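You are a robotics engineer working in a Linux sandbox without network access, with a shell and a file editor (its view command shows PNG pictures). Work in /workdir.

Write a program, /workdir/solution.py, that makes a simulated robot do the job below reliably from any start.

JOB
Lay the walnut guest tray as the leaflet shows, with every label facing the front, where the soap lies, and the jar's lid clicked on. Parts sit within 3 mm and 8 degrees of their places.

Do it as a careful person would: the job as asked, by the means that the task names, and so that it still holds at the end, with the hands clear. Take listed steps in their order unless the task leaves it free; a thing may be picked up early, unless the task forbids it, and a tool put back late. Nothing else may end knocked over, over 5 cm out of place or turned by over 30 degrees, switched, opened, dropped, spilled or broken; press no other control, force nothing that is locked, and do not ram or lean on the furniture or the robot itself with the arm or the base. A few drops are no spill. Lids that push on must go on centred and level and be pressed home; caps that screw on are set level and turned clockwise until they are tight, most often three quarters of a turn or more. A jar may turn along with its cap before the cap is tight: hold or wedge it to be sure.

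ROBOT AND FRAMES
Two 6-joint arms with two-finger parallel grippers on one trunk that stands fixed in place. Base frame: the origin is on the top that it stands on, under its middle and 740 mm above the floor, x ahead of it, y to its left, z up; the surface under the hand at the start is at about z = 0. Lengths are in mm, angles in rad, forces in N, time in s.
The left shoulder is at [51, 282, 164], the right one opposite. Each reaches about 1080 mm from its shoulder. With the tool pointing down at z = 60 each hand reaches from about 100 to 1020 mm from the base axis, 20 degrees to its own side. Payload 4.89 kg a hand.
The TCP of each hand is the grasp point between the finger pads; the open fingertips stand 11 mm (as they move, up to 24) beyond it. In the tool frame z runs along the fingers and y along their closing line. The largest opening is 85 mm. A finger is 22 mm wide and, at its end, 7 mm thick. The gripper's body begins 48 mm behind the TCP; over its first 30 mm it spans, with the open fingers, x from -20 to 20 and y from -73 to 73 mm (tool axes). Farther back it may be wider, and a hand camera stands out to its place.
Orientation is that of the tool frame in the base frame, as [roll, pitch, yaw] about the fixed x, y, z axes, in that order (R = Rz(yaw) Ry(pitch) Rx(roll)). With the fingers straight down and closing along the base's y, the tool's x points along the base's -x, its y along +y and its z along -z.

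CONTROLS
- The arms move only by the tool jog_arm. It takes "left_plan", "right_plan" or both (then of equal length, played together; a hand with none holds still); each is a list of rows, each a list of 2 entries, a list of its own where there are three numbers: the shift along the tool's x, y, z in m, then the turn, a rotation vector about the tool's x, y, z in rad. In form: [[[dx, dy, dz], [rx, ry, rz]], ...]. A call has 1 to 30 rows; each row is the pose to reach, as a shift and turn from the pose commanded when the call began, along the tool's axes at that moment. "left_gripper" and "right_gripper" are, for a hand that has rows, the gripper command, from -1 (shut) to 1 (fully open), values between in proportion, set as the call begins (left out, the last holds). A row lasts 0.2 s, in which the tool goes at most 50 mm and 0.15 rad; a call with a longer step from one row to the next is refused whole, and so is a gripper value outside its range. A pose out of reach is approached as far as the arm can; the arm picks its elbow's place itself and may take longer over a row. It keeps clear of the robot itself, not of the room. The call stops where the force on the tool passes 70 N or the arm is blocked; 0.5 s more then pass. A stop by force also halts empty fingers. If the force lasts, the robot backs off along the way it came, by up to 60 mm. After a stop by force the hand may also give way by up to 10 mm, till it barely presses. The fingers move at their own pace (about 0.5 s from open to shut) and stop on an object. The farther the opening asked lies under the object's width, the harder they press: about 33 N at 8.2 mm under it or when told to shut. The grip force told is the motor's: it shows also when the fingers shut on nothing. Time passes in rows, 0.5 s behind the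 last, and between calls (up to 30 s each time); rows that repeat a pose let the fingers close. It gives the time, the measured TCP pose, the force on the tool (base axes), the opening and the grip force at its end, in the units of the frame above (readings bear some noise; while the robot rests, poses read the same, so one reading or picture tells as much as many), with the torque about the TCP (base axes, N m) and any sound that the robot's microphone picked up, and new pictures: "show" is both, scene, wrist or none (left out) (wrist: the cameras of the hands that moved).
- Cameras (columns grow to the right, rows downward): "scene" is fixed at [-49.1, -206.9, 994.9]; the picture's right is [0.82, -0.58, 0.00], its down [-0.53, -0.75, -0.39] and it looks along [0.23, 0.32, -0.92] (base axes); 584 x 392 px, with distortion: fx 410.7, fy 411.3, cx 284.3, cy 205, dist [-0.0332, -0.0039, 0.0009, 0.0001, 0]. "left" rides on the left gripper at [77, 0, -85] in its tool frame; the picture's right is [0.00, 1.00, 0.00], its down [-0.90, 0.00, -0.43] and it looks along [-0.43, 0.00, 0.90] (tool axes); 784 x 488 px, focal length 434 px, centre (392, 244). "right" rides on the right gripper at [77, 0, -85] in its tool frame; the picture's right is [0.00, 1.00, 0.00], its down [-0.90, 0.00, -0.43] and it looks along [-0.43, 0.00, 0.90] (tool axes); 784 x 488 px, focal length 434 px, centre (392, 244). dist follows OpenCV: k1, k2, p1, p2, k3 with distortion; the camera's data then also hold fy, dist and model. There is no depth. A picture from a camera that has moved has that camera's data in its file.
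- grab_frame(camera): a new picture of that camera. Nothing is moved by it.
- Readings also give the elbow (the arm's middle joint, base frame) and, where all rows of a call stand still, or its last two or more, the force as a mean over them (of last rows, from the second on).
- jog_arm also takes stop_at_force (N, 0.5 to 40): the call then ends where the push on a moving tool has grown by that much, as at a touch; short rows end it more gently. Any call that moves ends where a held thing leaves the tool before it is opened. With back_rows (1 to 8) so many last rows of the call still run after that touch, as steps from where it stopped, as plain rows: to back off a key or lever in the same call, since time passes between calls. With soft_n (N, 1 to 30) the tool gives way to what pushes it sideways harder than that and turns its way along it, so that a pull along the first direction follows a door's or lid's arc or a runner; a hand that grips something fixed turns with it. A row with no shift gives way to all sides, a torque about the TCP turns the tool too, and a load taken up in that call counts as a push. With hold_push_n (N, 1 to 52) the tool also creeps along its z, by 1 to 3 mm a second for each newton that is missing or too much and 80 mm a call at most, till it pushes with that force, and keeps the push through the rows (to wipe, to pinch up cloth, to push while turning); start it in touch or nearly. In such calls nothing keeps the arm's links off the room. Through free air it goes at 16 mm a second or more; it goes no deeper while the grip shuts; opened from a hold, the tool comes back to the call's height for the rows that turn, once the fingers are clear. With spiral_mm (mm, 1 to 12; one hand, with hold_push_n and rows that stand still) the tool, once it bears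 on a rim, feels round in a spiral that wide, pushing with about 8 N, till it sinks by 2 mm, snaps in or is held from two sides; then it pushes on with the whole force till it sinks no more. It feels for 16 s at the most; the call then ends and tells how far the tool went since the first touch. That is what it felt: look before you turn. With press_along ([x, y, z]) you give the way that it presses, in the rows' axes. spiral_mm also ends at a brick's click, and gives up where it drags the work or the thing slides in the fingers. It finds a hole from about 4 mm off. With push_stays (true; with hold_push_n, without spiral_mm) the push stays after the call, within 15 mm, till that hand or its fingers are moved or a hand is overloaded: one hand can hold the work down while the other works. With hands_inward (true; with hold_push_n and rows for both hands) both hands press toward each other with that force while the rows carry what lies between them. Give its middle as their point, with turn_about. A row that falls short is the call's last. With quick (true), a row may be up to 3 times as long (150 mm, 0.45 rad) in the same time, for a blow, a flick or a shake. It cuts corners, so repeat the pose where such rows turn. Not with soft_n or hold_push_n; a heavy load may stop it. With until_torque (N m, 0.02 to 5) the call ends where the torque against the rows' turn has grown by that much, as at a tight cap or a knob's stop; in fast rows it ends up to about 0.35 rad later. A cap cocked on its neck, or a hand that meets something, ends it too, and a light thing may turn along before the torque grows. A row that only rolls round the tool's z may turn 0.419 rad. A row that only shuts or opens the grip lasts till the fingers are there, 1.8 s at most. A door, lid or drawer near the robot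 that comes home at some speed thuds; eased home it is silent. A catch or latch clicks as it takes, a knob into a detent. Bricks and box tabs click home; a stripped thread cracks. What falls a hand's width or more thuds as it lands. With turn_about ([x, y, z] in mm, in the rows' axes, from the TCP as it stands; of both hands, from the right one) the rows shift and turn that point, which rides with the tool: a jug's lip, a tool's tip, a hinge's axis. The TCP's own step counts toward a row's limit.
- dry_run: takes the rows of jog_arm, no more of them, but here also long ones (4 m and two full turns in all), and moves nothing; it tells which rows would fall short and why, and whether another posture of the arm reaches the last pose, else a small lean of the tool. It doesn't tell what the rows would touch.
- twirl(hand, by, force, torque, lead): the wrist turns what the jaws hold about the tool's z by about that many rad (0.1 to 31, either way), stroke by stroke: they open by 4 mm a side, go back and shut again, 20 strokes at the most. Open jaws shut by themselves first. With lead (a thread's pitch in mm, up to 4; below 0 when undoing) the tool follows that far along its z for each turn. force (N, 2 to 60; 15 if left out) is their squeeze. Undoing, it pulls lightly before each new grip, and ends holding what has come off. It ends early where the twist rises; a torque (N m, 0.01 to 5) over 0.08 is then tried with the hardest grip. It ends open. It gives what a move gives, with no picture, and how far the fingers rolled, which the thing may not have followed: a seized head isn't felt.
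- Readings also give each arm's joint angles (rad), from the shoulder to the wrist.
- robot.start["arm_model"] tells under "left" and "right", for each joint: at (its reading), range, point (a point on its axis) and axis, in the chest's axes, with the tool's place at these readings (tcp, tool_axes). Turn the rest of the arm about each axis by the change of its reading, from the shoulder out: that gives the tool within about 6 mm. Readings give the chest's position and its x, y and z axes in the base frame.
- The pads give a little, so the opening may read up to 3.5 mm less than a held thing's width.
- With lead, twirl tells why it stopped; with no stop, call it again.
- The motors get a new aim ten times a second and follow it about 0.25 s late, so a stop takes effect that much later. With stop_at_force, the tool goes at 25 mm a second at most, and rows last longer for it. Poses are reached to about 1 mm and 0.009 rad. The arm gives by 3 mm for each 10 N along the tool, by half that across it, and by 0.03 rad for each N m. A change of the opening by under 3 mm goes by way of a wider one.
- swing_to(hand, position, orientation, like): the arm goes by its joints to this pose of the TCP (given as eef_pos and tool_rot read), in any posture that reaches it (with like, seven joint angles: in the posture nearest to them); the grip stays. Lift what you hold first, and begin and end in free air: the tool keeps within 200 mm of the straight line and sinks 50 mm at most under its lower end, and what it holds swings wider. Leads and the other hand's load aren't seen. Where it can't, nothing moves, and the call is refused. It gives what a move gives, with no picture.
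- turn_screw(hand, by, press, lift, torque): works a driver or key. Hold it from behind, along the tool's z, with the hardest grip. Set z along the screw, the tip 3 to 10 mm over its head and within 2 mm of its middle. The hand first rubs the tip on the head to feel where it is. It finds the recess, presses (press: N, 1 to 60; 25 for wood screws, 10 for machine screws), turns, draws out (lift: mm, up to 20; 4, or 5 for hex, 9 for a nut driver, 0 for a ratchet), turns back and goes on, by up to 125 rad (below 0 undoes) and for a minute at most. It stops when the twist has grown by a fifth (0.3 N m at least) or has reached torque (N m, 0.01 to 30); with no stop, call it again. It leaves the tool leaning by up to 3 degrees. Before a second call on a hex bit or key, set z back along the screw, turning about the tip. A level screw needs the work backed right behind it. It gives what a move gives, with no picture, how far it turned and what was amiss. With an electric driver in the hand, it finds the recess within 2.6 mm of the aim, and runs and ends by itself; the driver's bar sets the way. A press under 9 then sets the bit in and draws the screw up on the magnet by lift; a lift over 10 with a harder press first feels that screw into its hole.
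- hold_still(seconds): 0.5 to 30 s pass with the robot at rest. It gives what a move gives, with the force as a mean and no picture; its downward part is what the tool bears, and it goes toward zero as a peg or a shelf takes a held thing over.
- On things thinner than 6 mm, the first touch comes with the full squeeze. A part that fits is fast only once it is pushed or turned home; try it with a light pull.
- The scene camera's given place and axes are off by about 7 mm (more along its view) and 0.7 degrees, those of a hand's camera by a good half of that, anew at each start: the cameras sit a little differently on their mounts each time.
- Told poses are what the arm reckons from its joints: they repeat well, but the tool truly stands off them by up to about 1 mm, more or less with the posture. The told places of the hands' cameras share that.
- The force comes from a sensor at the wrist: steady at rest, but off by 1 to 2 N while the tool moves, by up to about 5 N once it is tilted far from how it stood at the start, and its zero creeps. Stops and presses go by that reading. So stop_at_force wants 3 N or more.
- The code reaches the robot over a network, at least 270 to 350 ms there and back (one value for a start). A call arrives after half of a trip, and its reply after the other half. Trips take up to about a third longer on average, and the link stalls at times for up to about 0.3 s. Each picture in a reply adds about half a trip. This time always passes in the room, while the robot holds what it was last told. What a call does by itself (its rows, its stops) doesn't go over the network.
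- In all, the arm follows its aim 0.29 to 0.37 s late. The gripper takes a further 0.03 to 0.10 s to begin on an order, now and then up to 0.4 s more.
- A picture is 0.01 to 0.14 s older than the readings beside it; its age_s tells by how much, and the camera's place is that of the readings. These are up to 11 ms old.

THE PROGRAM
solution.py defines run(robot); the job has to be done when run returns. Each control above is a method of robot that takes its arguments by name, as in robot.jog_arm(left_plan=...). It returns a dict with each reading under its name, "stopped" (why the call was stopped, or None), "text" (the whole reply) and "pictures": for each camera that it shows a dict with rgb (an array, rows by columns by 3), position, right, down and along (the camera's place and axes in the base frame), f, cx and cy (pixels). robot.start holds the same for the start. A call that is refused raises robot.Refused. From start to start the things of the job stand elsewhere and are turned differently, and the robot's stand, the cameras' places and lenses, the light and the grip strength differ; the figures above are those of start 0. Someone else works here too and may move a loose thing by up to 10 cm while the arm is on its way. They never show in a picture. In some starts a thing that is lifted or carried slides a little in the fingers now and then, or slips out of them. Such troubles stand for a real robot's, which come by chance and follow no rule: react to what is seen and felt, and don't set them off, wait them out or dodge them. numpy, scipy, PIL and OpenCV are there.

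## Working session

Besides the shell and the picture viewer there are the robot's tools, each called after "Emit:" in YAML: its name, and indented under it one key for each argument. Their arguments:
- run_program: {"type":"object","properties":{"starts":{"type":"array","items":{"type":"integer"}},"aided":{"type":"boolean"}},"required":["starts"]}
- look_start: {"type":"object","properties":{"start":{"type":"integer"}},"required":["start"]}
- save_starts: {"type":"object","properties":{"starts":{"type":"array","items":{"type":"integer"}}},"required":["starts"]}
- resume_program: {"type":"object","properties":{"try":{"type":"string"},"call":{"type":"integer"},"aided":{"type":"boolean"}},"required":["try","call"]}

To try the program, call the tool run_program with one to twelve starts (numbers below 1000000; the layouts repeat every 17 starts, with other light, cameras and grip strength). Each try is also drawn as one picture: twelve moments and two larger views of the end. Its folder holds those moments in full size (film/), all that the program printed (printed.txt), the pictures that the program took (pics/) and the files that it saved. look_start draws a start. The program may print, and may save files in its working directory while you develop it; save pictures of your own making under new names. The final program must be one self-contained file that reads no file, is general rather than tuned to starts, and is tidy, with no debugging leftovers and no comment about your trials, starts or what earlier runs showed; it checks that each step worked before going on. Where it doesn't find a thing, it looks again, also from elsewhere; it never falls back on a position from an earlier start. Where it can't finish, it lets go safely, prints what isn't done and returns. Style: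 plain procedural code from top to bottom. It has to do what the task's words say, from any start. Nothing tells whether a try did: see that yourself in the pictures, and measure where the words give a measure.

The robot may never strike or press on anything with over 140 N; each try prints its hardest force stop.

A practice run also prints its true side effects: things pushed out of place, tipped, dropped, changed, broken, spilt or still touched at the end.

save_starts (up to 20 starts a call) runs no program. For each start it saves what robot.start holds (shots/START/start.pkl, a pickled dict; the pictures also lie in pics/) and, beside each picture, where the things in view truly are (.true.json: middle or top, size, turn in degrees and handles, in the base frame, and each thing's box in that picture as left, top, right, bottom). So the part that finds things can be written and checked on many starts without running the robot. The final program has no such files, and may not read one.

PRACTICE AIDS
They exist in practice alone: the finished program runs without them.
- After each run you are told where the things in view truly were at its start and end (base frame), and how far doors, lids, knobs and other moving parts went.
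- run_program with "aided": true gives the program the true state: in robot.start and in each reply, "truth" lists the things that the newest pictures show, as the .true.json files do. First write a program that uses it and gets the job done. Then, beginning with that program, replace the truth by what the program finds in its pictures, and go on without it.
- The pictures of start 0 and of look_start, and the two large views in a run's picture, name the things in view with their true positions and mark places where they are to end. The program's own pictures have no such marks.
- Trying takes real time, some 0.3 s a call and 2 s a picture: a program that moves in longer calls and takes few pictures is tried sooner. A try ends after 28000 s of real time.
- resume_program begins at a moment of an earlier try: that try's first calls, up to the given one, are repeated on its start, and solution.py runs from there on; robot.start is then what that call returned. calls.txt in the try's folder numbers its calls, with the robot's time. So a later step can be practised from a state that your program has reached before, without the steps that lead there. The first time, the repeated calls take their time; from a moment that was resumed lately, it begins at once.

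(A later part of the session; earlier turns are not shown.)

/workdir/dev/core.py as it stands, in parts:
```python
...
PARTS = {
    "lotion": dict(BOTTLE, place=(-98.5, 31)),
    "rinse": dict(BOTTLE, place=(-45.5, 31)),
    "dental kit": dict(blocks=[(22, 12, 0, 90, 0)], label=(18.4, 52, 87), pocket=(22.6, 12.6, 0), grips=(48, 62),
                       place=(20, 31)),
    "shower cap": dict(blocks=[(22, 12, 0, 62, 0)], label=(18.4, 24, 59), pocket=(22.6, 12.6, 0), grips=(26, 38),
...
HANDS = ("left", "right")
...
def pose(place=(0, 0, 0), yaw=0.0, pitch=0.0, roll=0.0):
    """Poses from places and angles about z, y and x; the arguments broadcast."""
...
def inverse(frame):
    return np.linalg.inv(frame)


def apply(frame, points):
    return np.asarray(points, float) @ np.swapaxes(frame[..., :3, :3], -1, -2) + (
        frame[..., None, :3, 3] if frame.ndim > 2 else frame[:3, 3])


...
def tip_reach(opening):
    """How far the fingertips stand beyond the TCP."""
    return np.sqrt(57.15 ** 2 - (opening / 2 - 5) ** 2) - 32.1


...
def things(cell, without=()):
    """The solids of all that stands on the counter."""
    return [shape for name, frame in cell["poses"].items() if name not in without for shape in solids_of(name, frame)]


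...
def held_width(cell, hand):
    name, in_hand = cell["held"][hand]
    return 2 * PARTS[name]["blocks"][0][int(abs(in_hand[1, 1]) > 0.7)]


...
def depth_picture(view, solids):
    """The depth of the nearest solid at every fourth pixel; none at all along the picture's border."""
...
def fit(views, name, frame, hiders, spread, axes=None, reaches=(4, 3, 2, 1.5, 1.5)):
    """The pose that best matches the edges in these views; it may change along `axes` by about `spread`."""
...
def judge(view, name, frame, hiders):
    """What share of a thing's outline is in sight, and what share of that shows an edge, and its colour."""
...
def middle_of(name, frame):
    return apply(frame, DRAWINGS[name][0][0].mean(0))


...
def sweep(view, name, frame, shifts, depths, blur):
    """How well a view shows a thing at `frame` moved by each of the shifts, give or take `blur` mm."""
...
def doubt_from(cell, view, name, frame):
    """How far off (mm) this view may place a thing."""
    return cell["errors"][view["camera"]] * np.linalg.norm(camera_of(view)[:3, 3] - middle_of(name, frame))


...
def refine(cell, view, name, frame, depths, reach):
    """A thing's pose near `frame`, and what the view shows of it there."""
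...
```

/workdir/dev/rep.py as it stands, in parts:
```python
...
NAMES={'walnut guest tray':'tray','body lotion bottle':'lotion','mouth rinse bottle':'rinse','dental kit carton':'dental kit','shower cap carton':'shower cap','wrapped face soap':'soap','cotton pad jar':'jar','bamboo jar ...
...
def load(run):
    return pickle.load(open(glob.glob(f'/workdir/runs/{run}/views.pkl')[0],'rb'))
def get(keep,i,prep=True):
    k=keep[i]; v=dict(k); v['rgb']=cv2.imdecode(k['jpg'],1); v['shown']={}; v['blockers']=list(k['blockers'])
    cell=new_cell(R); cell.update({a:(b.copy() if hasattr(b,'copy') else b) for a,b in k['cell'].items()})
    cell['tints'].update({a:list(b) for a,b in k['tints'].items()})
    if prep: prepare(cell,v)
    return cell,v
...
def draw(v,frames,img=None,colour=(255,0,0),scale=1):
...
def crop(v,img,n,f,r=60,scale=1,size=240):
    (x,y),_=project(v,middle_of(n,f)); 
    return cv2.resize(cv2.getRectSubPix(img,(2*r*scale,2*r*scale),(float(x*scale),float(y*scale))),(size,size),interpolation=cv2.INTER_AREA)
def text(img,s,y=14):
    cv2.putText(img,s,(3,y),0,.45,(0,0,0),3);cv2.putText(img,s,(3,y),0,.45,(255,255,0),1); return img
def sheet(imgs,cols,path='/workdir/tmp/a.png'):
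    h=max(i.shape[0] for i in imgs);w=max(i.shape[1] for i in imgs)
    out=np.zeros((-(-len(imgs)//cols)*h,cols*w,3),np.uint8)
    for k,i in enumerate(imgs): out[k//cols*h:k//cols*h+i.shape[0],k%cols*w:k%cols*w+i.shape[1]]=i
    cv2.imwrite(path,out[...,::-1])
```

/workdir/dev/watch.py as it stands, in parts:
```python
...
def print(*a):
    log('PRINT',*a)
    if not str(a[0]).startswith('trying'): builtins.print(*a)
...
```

```bash
cd /workdir && grep -v "calibrate .* -> False" runs/021_start3/log.txt | cut -c1-200 | tail -48; cat > tmp/d1.py <<'E'
import sys; sys.path.insert(0,'/workdir/dev')
from rep import *
keep=load('021_start5'); imgs=[]; n='lotion'
for i in range(28,44):
    cell,v=get(keep,i); known=cell['poses'][n]
    depths=np.minimum(depth_picture(v,v['blockers']),depth_picture(v,things(cell,[n])))
    s=refine(cell,v,n,known,depths,cell['doubts'].get(n,0)+doubt_from(cell,v,n,known)+3)
    print(i,round(cell['doubts'][n],1),middle_of(n,known),np.array(judge(v,n,s['fitted'],things(cell,[n]))),s['shown'])
    img=draw(v,{n:s['fitted']},scale=3)
    imgs.append(text(crop(v,img,n,known,110,3,320),f'{i}'))
sheet(imgs[:12],4)
E
python tmp/d1.py
```

```text
      view 75  r ['put_in_place'] jatrli held[-0.9 -0.6  0.1]
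      view 76  r ['put_in_place'] ja held[-0.1 -0.2 -0.3]
 put_in_place right ->  | call 370 clock 837.8 cpu 1
      view 77  r [] li
 confirm ->  | call 372 clock 839.1 cpu 0
 plan_move lid -> ('lid', 'left', 1.24, 'tilt', 0.0, '') | call 372 clock 839.1 cpu 1
      view 78  l ['examine'] suli
      view 79  l ['examine'] su
      view 80  l ['examine'] li
 examine lid left ->  | call 384 clock 871.5 cpu 3
 plan_move lid -> ('lid', 'right', 1.24, 'tilt', 0.0, '') | call 384 clock 871.5 cpu 1
      view 81  r ['take'] su
      view 82  r ['take'] li
 take ->  | call 399 clock 904.3 cpu 0
      view 83  r ['put_in_place'] litr held[ 0.9 -0.1 -0.6]
      view 84  r ['put_in_place'] li held[ 1.   0.7 -1.3]
  ! 411 940.8 ['the right tool went since the first touch: [0.4, -2.1, -3.3]']
  SPIRAL 3
 put_in_place right ->  | call 413 clock 944.8 cpu 1
      view 85  r [] 
      inplace lid False
      view 86  r ['confirm'] tr
      inplace lid None
      view 87  r ['confirm'] 
      inplace lid False
  LOSE lid [142.67 -89.18  45.  ]
 confirm ->  | call 421 clock 958.2 cpu 2
      view 88  r [] letrsuli +lid[144. -91.  45.]
 plan_move lid -> ('lid', 'right', 1.21, 'tilt', 0.0, '') | call 425 clock 970.6 cpu 1
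      view 89  r ['examine'] trli
      view 90  r ['examine'] trli
 examine lid right ->  | call 433 clock 991.4 cpu 2
 plan_move lid -> ('lid', 'right', 1.14, 'tilt', 0.0, '') | call 433 clock 991.4 cpu 1
      view 91  r ['take'] trli
      view 92  r ['take'] 
 take ->  | call 446 clock 1014.9 cpu 1
      view 93  r ['put_in_place'] litr held[ 0.9 -0.  -1.6]
      view 94  r ['put_in_place'] li held[ 0.9  0.2 -0.8]
 put_in_place right ->  | call 459 clock 1039.9 cpu 1
      view 95  r [] 
 confirm ->  | call 461 clock 1041.3 cpu 0
  ! 464 1051.3 ['heard: snap']
 press_lid ->  | call 467 clock 1056.4 cpu 0
      view 96  r ['confirm'] tr
      inplace lid None
      view 97  r ['confirm'] letrsu
 confirm ->  | call 473 clock 1070.4 cpu 6
PRINT The guest tray is laid.
28 2.3 [177.05 -25.85  36.  ] [1.   0.99 0.5 ] True
29 0.9 [179.01 -24.94  36.  ] [1.   0.99 0.26] False
30 0.9 [179.01 -24.94  36.  ] [1.   0.71 0.23] False
31 0.9 [179.01 -24.94  36.  ] [1.   0.94 0.21] False
32 0.9 [179.01 -24.94  36.  ] [1.   0.94 0.19] False
33 0.9 [179.01 -24.94  36.  ] [1.   0.98 0.23] False
34 0.9 [179.01 -24.94  36.  ] [1.   0.99 0.27] False
35 0.9 [179.01 -24.94  36.  ] [1.   0.96 0.22] False
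36 0.9 [179.01 -24.94  36.  ] [0.99 0.97 0.15] False
37 0.9 [179.01 -24.94  36.  ] [0.99 0.96 0.15] False
38 0.9 [179.01 -24.94  36.  ] [0.99 0.98 0.14] False
39 0.9 [179.01 -24.94  36.  ] [1.   0.96 0.23] False
40 0.9 [179.01 -24.94  36.  ] [1.   0.99 0.49] True
41 0.9 [178.44 -25.01  36.  ] [1.   0.99 0.22] False
42 0.9 [178.44 -25.01  36.  ] [1.   0.98 0.28] False
43 0.9 [178.44 -25.01  36.  ] [1.   0.99 0.23] False
```

View /workdir/tmp/a.png

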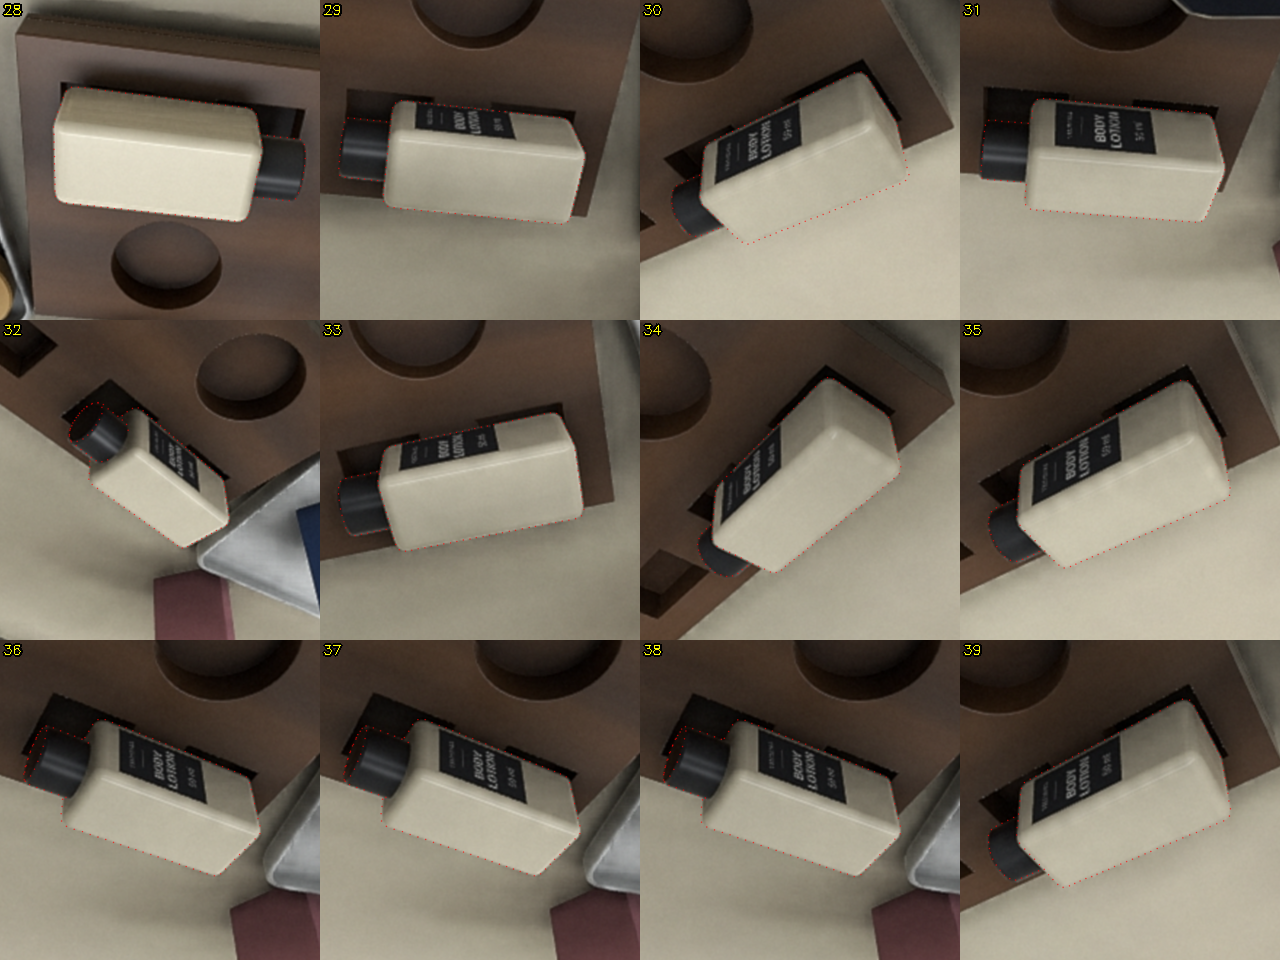

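```bash
cd /workdir && cat > tmp/h2.py <<'E'
import sys; sys.path.insert(0,'/workdir/dev')
from rep import *
import time
def trial(cell,view,hand,turn):
    (name, in_hand), tool = cell["held"][hand], view["tool"]
    bf, hiders = view | {"blockers": [], "closing line": tool[:3, 1]}, things(cell, ["tray", "supply", "leaflet"])
    axes = tool @ pose(pitch=np.arctan2(-tool[2, 0], -tool[2, 2]))
    shifts = np.mgrid[-3:3.1:1.0, -1.6:1.7:0.8, -3:24:1.0].reshape(3, -1).T
    pads=tool@pose((0,0,tip_reach(held_width(cell,hand))-8))
    start=pads@pose(pitch=turn)@inverse(pads)@tool@in_hand
    fall=pads@pose(pitch=turn)@inverse(pads)@axes
    scores = sweep(bf, name, start, shifts @ fall[:3, :3].T, depth_picture(bf, hiders), 0.4)- np.abs(shifts) @ (0.02, 0, 0.004)
    shift = fall[:3, :3] @ shifts[np.argmax(scores)]
    frame = fit([bf], name, pose(shift) @ start, hiders, (0.3, 1, 1.5, 0.003, 0.008 if turn==0 else .03, 0.003), axes,(5, 4, 3, 2.5, 2, 2))
    _, edges, colour = judge(bf, name, frame, hiders)
    return frame,edges,colour,scores.max()
if __name__=='__main__':
  for run in sys.argv[1].split(','):
    keep=load(run)
    for i,k in enumerate(keep):
        if k['camera'] not in HANDS or not k['cell']['held'][k['camera']]: continue
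        cell,v=get(keep,i); hand=v['camera']; name=cell['held'][hand][0]
        t=[t for t in k['truth'] if NAMES.get(t['name'])==name][0]; h=max(b[3] for b in PARTS[name]['blocks'])/2
        turns=np.arange(-5,6)*.12
        R=[trial(cell,v,hand,a) for a in turns]
        b=int(np.argmax([r[1]+r[3] for r in R]))
        def d(r): return f"e{r[1]:.2f} c{r[2]:.2f} s{r[3]:.2f} err{np.linalg.norm(apply(r[0],[(0,0,h)])[0]-t['centre']):.1f} tilt{np.degrees(np.arccos(min(1,r[0][2,2]))):.0f}"
        print(run[-9:],i,name[:6],'T',t['tilt'],'|',d(R[5]),'|',round(turns[b],2) if b!=5 else '',d(R[b]) if b!=5 else '')
E
timeout 550 python tmp/h2.py 021_start5,021_start3,021_start4
```

```text
21_start5 20 lotion T 11 | e0.39 c0.44 s0.68 err8.9 tilt0 | -0.12 e0.55 c0.55 s0.73 err3.3 tilt7
21_start5 21 lotion T 11 | e0.38 c0.46 s0.77 err11.1 tilt0 | -0.12 e0.62 c0.57 s0.81 err3.2 tilt7
21_start5 22 lotion T 35 | e0.53 c0.37 s0.52 err10.4 tilt0 | -0.36 e0.48 c0.59 s0.75 err3.2 tilt20
21_start5 67 lotion T 0 | e0.71 c0.38 s0.90 err3.3 tilt0 | 0.12 e0.87 c0.36 s0.89 err2.8 tilt6
21_start5 71 lotion T 0 | e0.87 c0.46 s1.09 err0.8 tilt1 |  
21_start5 72 lotion T 1 | e0.85 c0.55 s1.15 err0.5 tilt0 |  
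21_start5 79 rinse T 0 | e0.94 c0.91 s1.54 err1.1 tilt0 |  
21_start5 83 rinse T 0 | e0.88 c0.69 s1.31 err1.0 tilt0 |  
21_start5 84 rinse T 0 | e0.86 c0.67 s1.24 err0.5 tilt0 |  
21_start5 90 dental T 0 | e0.85 c0.93 s1.30 err0.7 tilt0 |  
21_start5 91 dental T 0 | e0.88 c0.93 s1.34 err0.9 tilt0 |  
21_start5 97 shower T 0 | e0.61 c0.63 s1.05 err1.3 tilt0 |  
21_start5 98 shower T 1 | e0.55 c0.76 s1.06 err2.9 tilt0 |  
21_start5 112 soap T 0 | e0.82 c0.73 s1.09 err1.2 tilt1 |  
21_start5 113 soap T 1 | e0.91 c0.73 s1.18 err2.0 tilt1 |  
21_start5 120 jar T 0 | e0.66 c0.47 s0.92 err1.8 tilt0 |  
21_start5 121 jar T 0 | e0.85 c0.41 s0.90 err1.5 tilt0 |  
21_start3 17 dental T 1 | e0.69 c0.94 s1.69 err0.7 tilt1 |  
21_start3 24 lotion T 0 | e0.79 c0.69 s1.14 err1.0 tilt0 |  
21_start3 25 lotion T 0 | e0.85 c0.70 s1.19 err1.2 tilt0 |  
21_start3 35 rinse T 0 | e0.81 c0.73 s1.14 err1.1 tilt0 |  
21_start3 36 rinse T 1 | e0.86 c0.72 s1.14 err1.3 tilt0 |  
21_start3 40 dental T 0 | e0.84 c0.89 s1.06 err1.7 tilt0 |  
21_start3 41 dental T 1 | e0.87 c0.87 s1.10 err0.7 tilt0 |  
21_start3 48 shower T 0 | e0.56 c0.85 s1.10 err1.3 tilt0 |  
21_start3 49 shower T 0 | e0.54 c0.85 s1.15 err0.6 tilt0 |  
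21_start3 55 soap T 0 | e0.84 c0.99 s1.23 err0.8 tilt0 |  
21_start3 68 soap T 0 | e0.86 c0.67 s1.12 err1.6 tilt1 |  
21_start3 69 soap T 1 | e0.86 c0.65 s1.22 err1.8 tilt0 |  
21_start3 75 jar T 0 | e0.84 c0.52 s0.85 err1.4 tilt0 |  
21_start3 76 jar T 1 | e0.82 c0.46 s0.89 err1.4 tilt0 |  
21_start3 83 lid T 0 | e0.68 c0.51 s1.12 err1.1 tilt0 | -0.12 e0.77 c0.54 s1.08 err0.7 tilt4
21_start3 84 lid T 0 | e0.73 c0.48 s1.11 err2.1 tilt0 | -0.12 e0.88 c0.49 s1.08 err1.2 tilt4
21_start3 93 lid T 0 | e0.77 c0.49 s1.04 err0.7 tilt0 | -0.12 e0.77 c0.47 s1.07 err3.0 tilt5
21_start3 94 lid T 1 | e0.71 c0.32 s1.08 err1.9 tilt0 | -0.12 e0.88 c0.34 s1.09 err1.1 tilt5
21_start4 27 lotion T 0 | e0.93 c0.31 s0.85 err0.8 tilt0 |  
21_start4 28 lotion T 0 | e0.73 c0.43 s0.95 err2.8 tilt1 |  
21_start4 35 rinse T 0 | e0.82 c0.75 s1.17 err0.9 tilt0 |  
21_start4 36 rinse T 0 | e0.83 c0.71 s1.12 err1.0 tilt0 |  
21_start4 42 dental T 1 | e0.91 c0.96 s1.11 err1.0 tilt1 |  
21_start4 43 dental T 0 | e0.88 c0.94 s1.13 err0.4 tilt0 |  
21_start4 49 shower T 0 | e0.84 c0.91 s1.23 err0.7 tilt0 |  
21_start4 50 shower T 0 | e0.84 c0.88 s1.02 err1.8 tilt0 | -0.12 e0.84 c0.88 s1.07 err2.8 tilt3
21_start4 56 soap T 0 | e0.91 c0.85 s1.10 err1.7 tilt0 |  
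21_start4 64 soap T 0 | e0.89 c0.96 s1.17 err0.3 tilt0 |  
21_start4 65 soap T 0 | e0.85 c0.76 s1.12 err0.5 tilt0 |  
21_start4 71 jar T 0 | e0.86 c0.70 s0.94 err0.9 tilt1 |  
21_start4 72 jar T 1 | e0.84 c0.60 s1.03 err2.0 tilt0 |  
21_start4 79 lid T 2 | e0.84 c0.71 s1.22 err0.9 tilt0 |  
21_start4 80 lid T 2 | e0.76 c0.55 s1.15 err0.6 tilt1 |  
```

```bash
cd /workdir && cat > tmp/h3.py <<'E'
import sys; sys.path.insert(0,'/workdir/dev')
from rep import *
keep=load('021_start5'); imgs=[]
for i in (20,21,22):
    cell,view=get(keep,i); hand='left'
    (name, in_hand), tool = cell["held"][hand], view["tool"]
    t=[t for t in keep[i]['truth'] if NAMES.get(t['name'])==name][0]
    bf, hiders = view | {"blockers": [], "closing line": tool[:3, 1]}, things(cell, ["tray", "supply", "leaflet"])
    axes = tool @ pose(pitch=np.arctan2(-tool[2, 0], -tool[2, 2])); depths=depth_picture(bf, hiders)
    shifts = np.mgrid[-6:6.1:1.0, -1.6:1.7:0.8, -3:30:1.0].reshape(3, -1).T
    pads=tool@pose((0,0,tip_reach(30)-8)); best=[]
    for turn in np.arange(-0.8,0.31,.1):
        start=pads@pose(pitch=turn)@inverse(pads)@tool@in_hand
        scores = sweep(bf, name, start, shifts @ axes[:3, :3].T, depths, 0.4)
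        s=shifts[np.argmax(scores)]
        frame = fit([bf], name, pose(axes[:3,:3]@s) @ start, hiders, (0.3, 1, 1.5, 0.003, 0.008, 0.003), axes,(5, 4, 3, 2.5, 2, 2))
        _,e,c=judge(bf,name,frame,hiders)
        print(i,round(turn,1),s,round(scores.max(),2),round(e,2),round(c,2),(apply(frame,[(0,0,41)])[0]-t['centre']).round(1))
        best.append((e+scores.max(),frame))
    f=max(best,key=lambda b:b[0])[1]
    imgs.append(crop(view,draw(view,{name:f},scale=3),name,f,110,3,420))
sheet(imgs,3)
E
python tmp/h3.py
```

```text
20 -0.8 [-6.  -0.8 -1. ] 0.75 0.5 0.34 [ 2.  10.5 19.1]
20 -0.7 [-4.  -1.6  2. ] 0.74 0.4 0.36 [ 2.3  8.3 16.6]
20 -0.6 [ 2.  -1.6  1. ] 0.7 0.45 0.37 [ 1.6  2.1 17.5]
20 -0.5 [ 4.  -0.8  4. ] 0.77 0.4 0.43 [ 0.7  0.  14.5]
20 -0.4 [ 1.  -0.8 12. ] 0.79 0.47 0.6 [1.  2.5 6.4]
20 -0.3 [ 2.  0. 15.] 0.87 0.64 0.65 [0.7 1.3 2.9]
20 -0.2 [ 3.  0. 18.] 1.25 0.76 0.69 [ 0.2  0.  -0.3]
20 -0.1 [-5.   0.8 29. ] 0.95 0.56 0.71 [  0.6   8.3 -12.3]
20 -0.0 [ 6.  0. 22.] 0.82 0.52 0.44 [-0.2 -3.3 -4.2]
20 0.1 [ 3.  -0.8 28. ] 0.72 0.44 0.46 [  0.4  -0.7 -10.3]
20 0.2 [ 5.  0. 28.] 0.69 0.47 0.43 [ -0.4  -3.  -10.4]
20 0.3 [-6.   1.6  0. ] 0.67 0.47 0.29 [-0.9  8.1 17.7]
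21 -0.8 [-5.  -0.8 -2. ] 0.75 0.58 0.33 [ 2.3  9.9 20.1]
21 -0.7 [-3.  -0.8  1. ] 0.76 0.5 0.34 [ 2.2  7.7 17.7]
21 -0.6 [ 2.  -1.6  1. ] 0.74 0.43 0.37 [ 2.1  2.4 17.7]
21 -0.5 [ 2.  -0.8  7. ] 0.82 0.6 0.44 [ 1.4  2.3 12.2]
21 -0.4 [ 2.  -0.8 11. ] 0.84 0.61 0.6 [1.4 2.  7.5]
21 -0.3 [ 3.  -0.8 14. ] 0.99 0.69 0.65 [1.1 0.5 3.9]
21 -0.2 [ 4.  -0.8 17. ] 1.29 0.77 0.68 [ 0.7 -0.5  0.8]
21 -0.1 [ 4.  -0.8 21. ] 0.99 0.64 0.51 [ 0.6 -0.7 -3. ]
21 -0.0 [ 6.  -0.8 23. ] 0.82 0.48 0.44 [ 0.3 -3.1 -4.2]
21 0.1 [-6.  -0.8 14. ] 0.77 0.4 0.44 [2.4 8.5 4. ]
21 0.2 [-3.  0. -1.] 0.72 0.36 0.32 [ 1.3  5.3 18.7]
21 0.3 [ 6.  0. 29.] 0.69 0.42 0.42 [ -0.2  -3.9 -11.3]
22 -0.8 [-6.  -0.8  9. ] 0.91 0.58 0.48 [1.7 5.1 5.8]
22 -0.7 [-2.  -0.8 12. ] 0.89 0.59 0.53 [1.1 0.7 1.9]
22 -0.6 [-2.  -0.8 16. ] 1.12 0.84 0.62 [ 0.9  0.5 -1.6]
22 -0.5 [ 2.  -0.8 17. ] 1.14 0.69 0.58 [ 0.5 -3.4 -2. ]
22 -0.4 [ 4.  -1.6  6. ] 0.87 0.52 0.54 [ 1.6 -5.7  8.6]
22 -0.3 [-6.  -1.6 18. ] 0.76 0.5 0.53 [ 2.9  4.4 -4.4]
22 -0.2 [-3.  -1.6  0. ] 0.8 0.49 0.34 [ 1.9  0.3 14. ]
22 -0.1 [-6.  -1.6  1. ] 0.77 0.35 0.34 [ 2.6  3.5 12.9]
22 -0.0 [ 0.  -1.6 25. ] 0.68 0.55 0.4 [  1.4  -3.  -11.1]
22 0.1 [ 0.  -1.6 28. ] 0.66 0.52 0.4 [  1.7  -3.3 -13.8]
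22 0.2 [ 3.  -1.6 27. ] 0.67 0.49 0.38 [  1.   -6.6 -12.9]
22 0.3 [ 4.  -1.6 28. ] 0.68 0.43 0.34 [  0.7  -7.8 -13.5]
```

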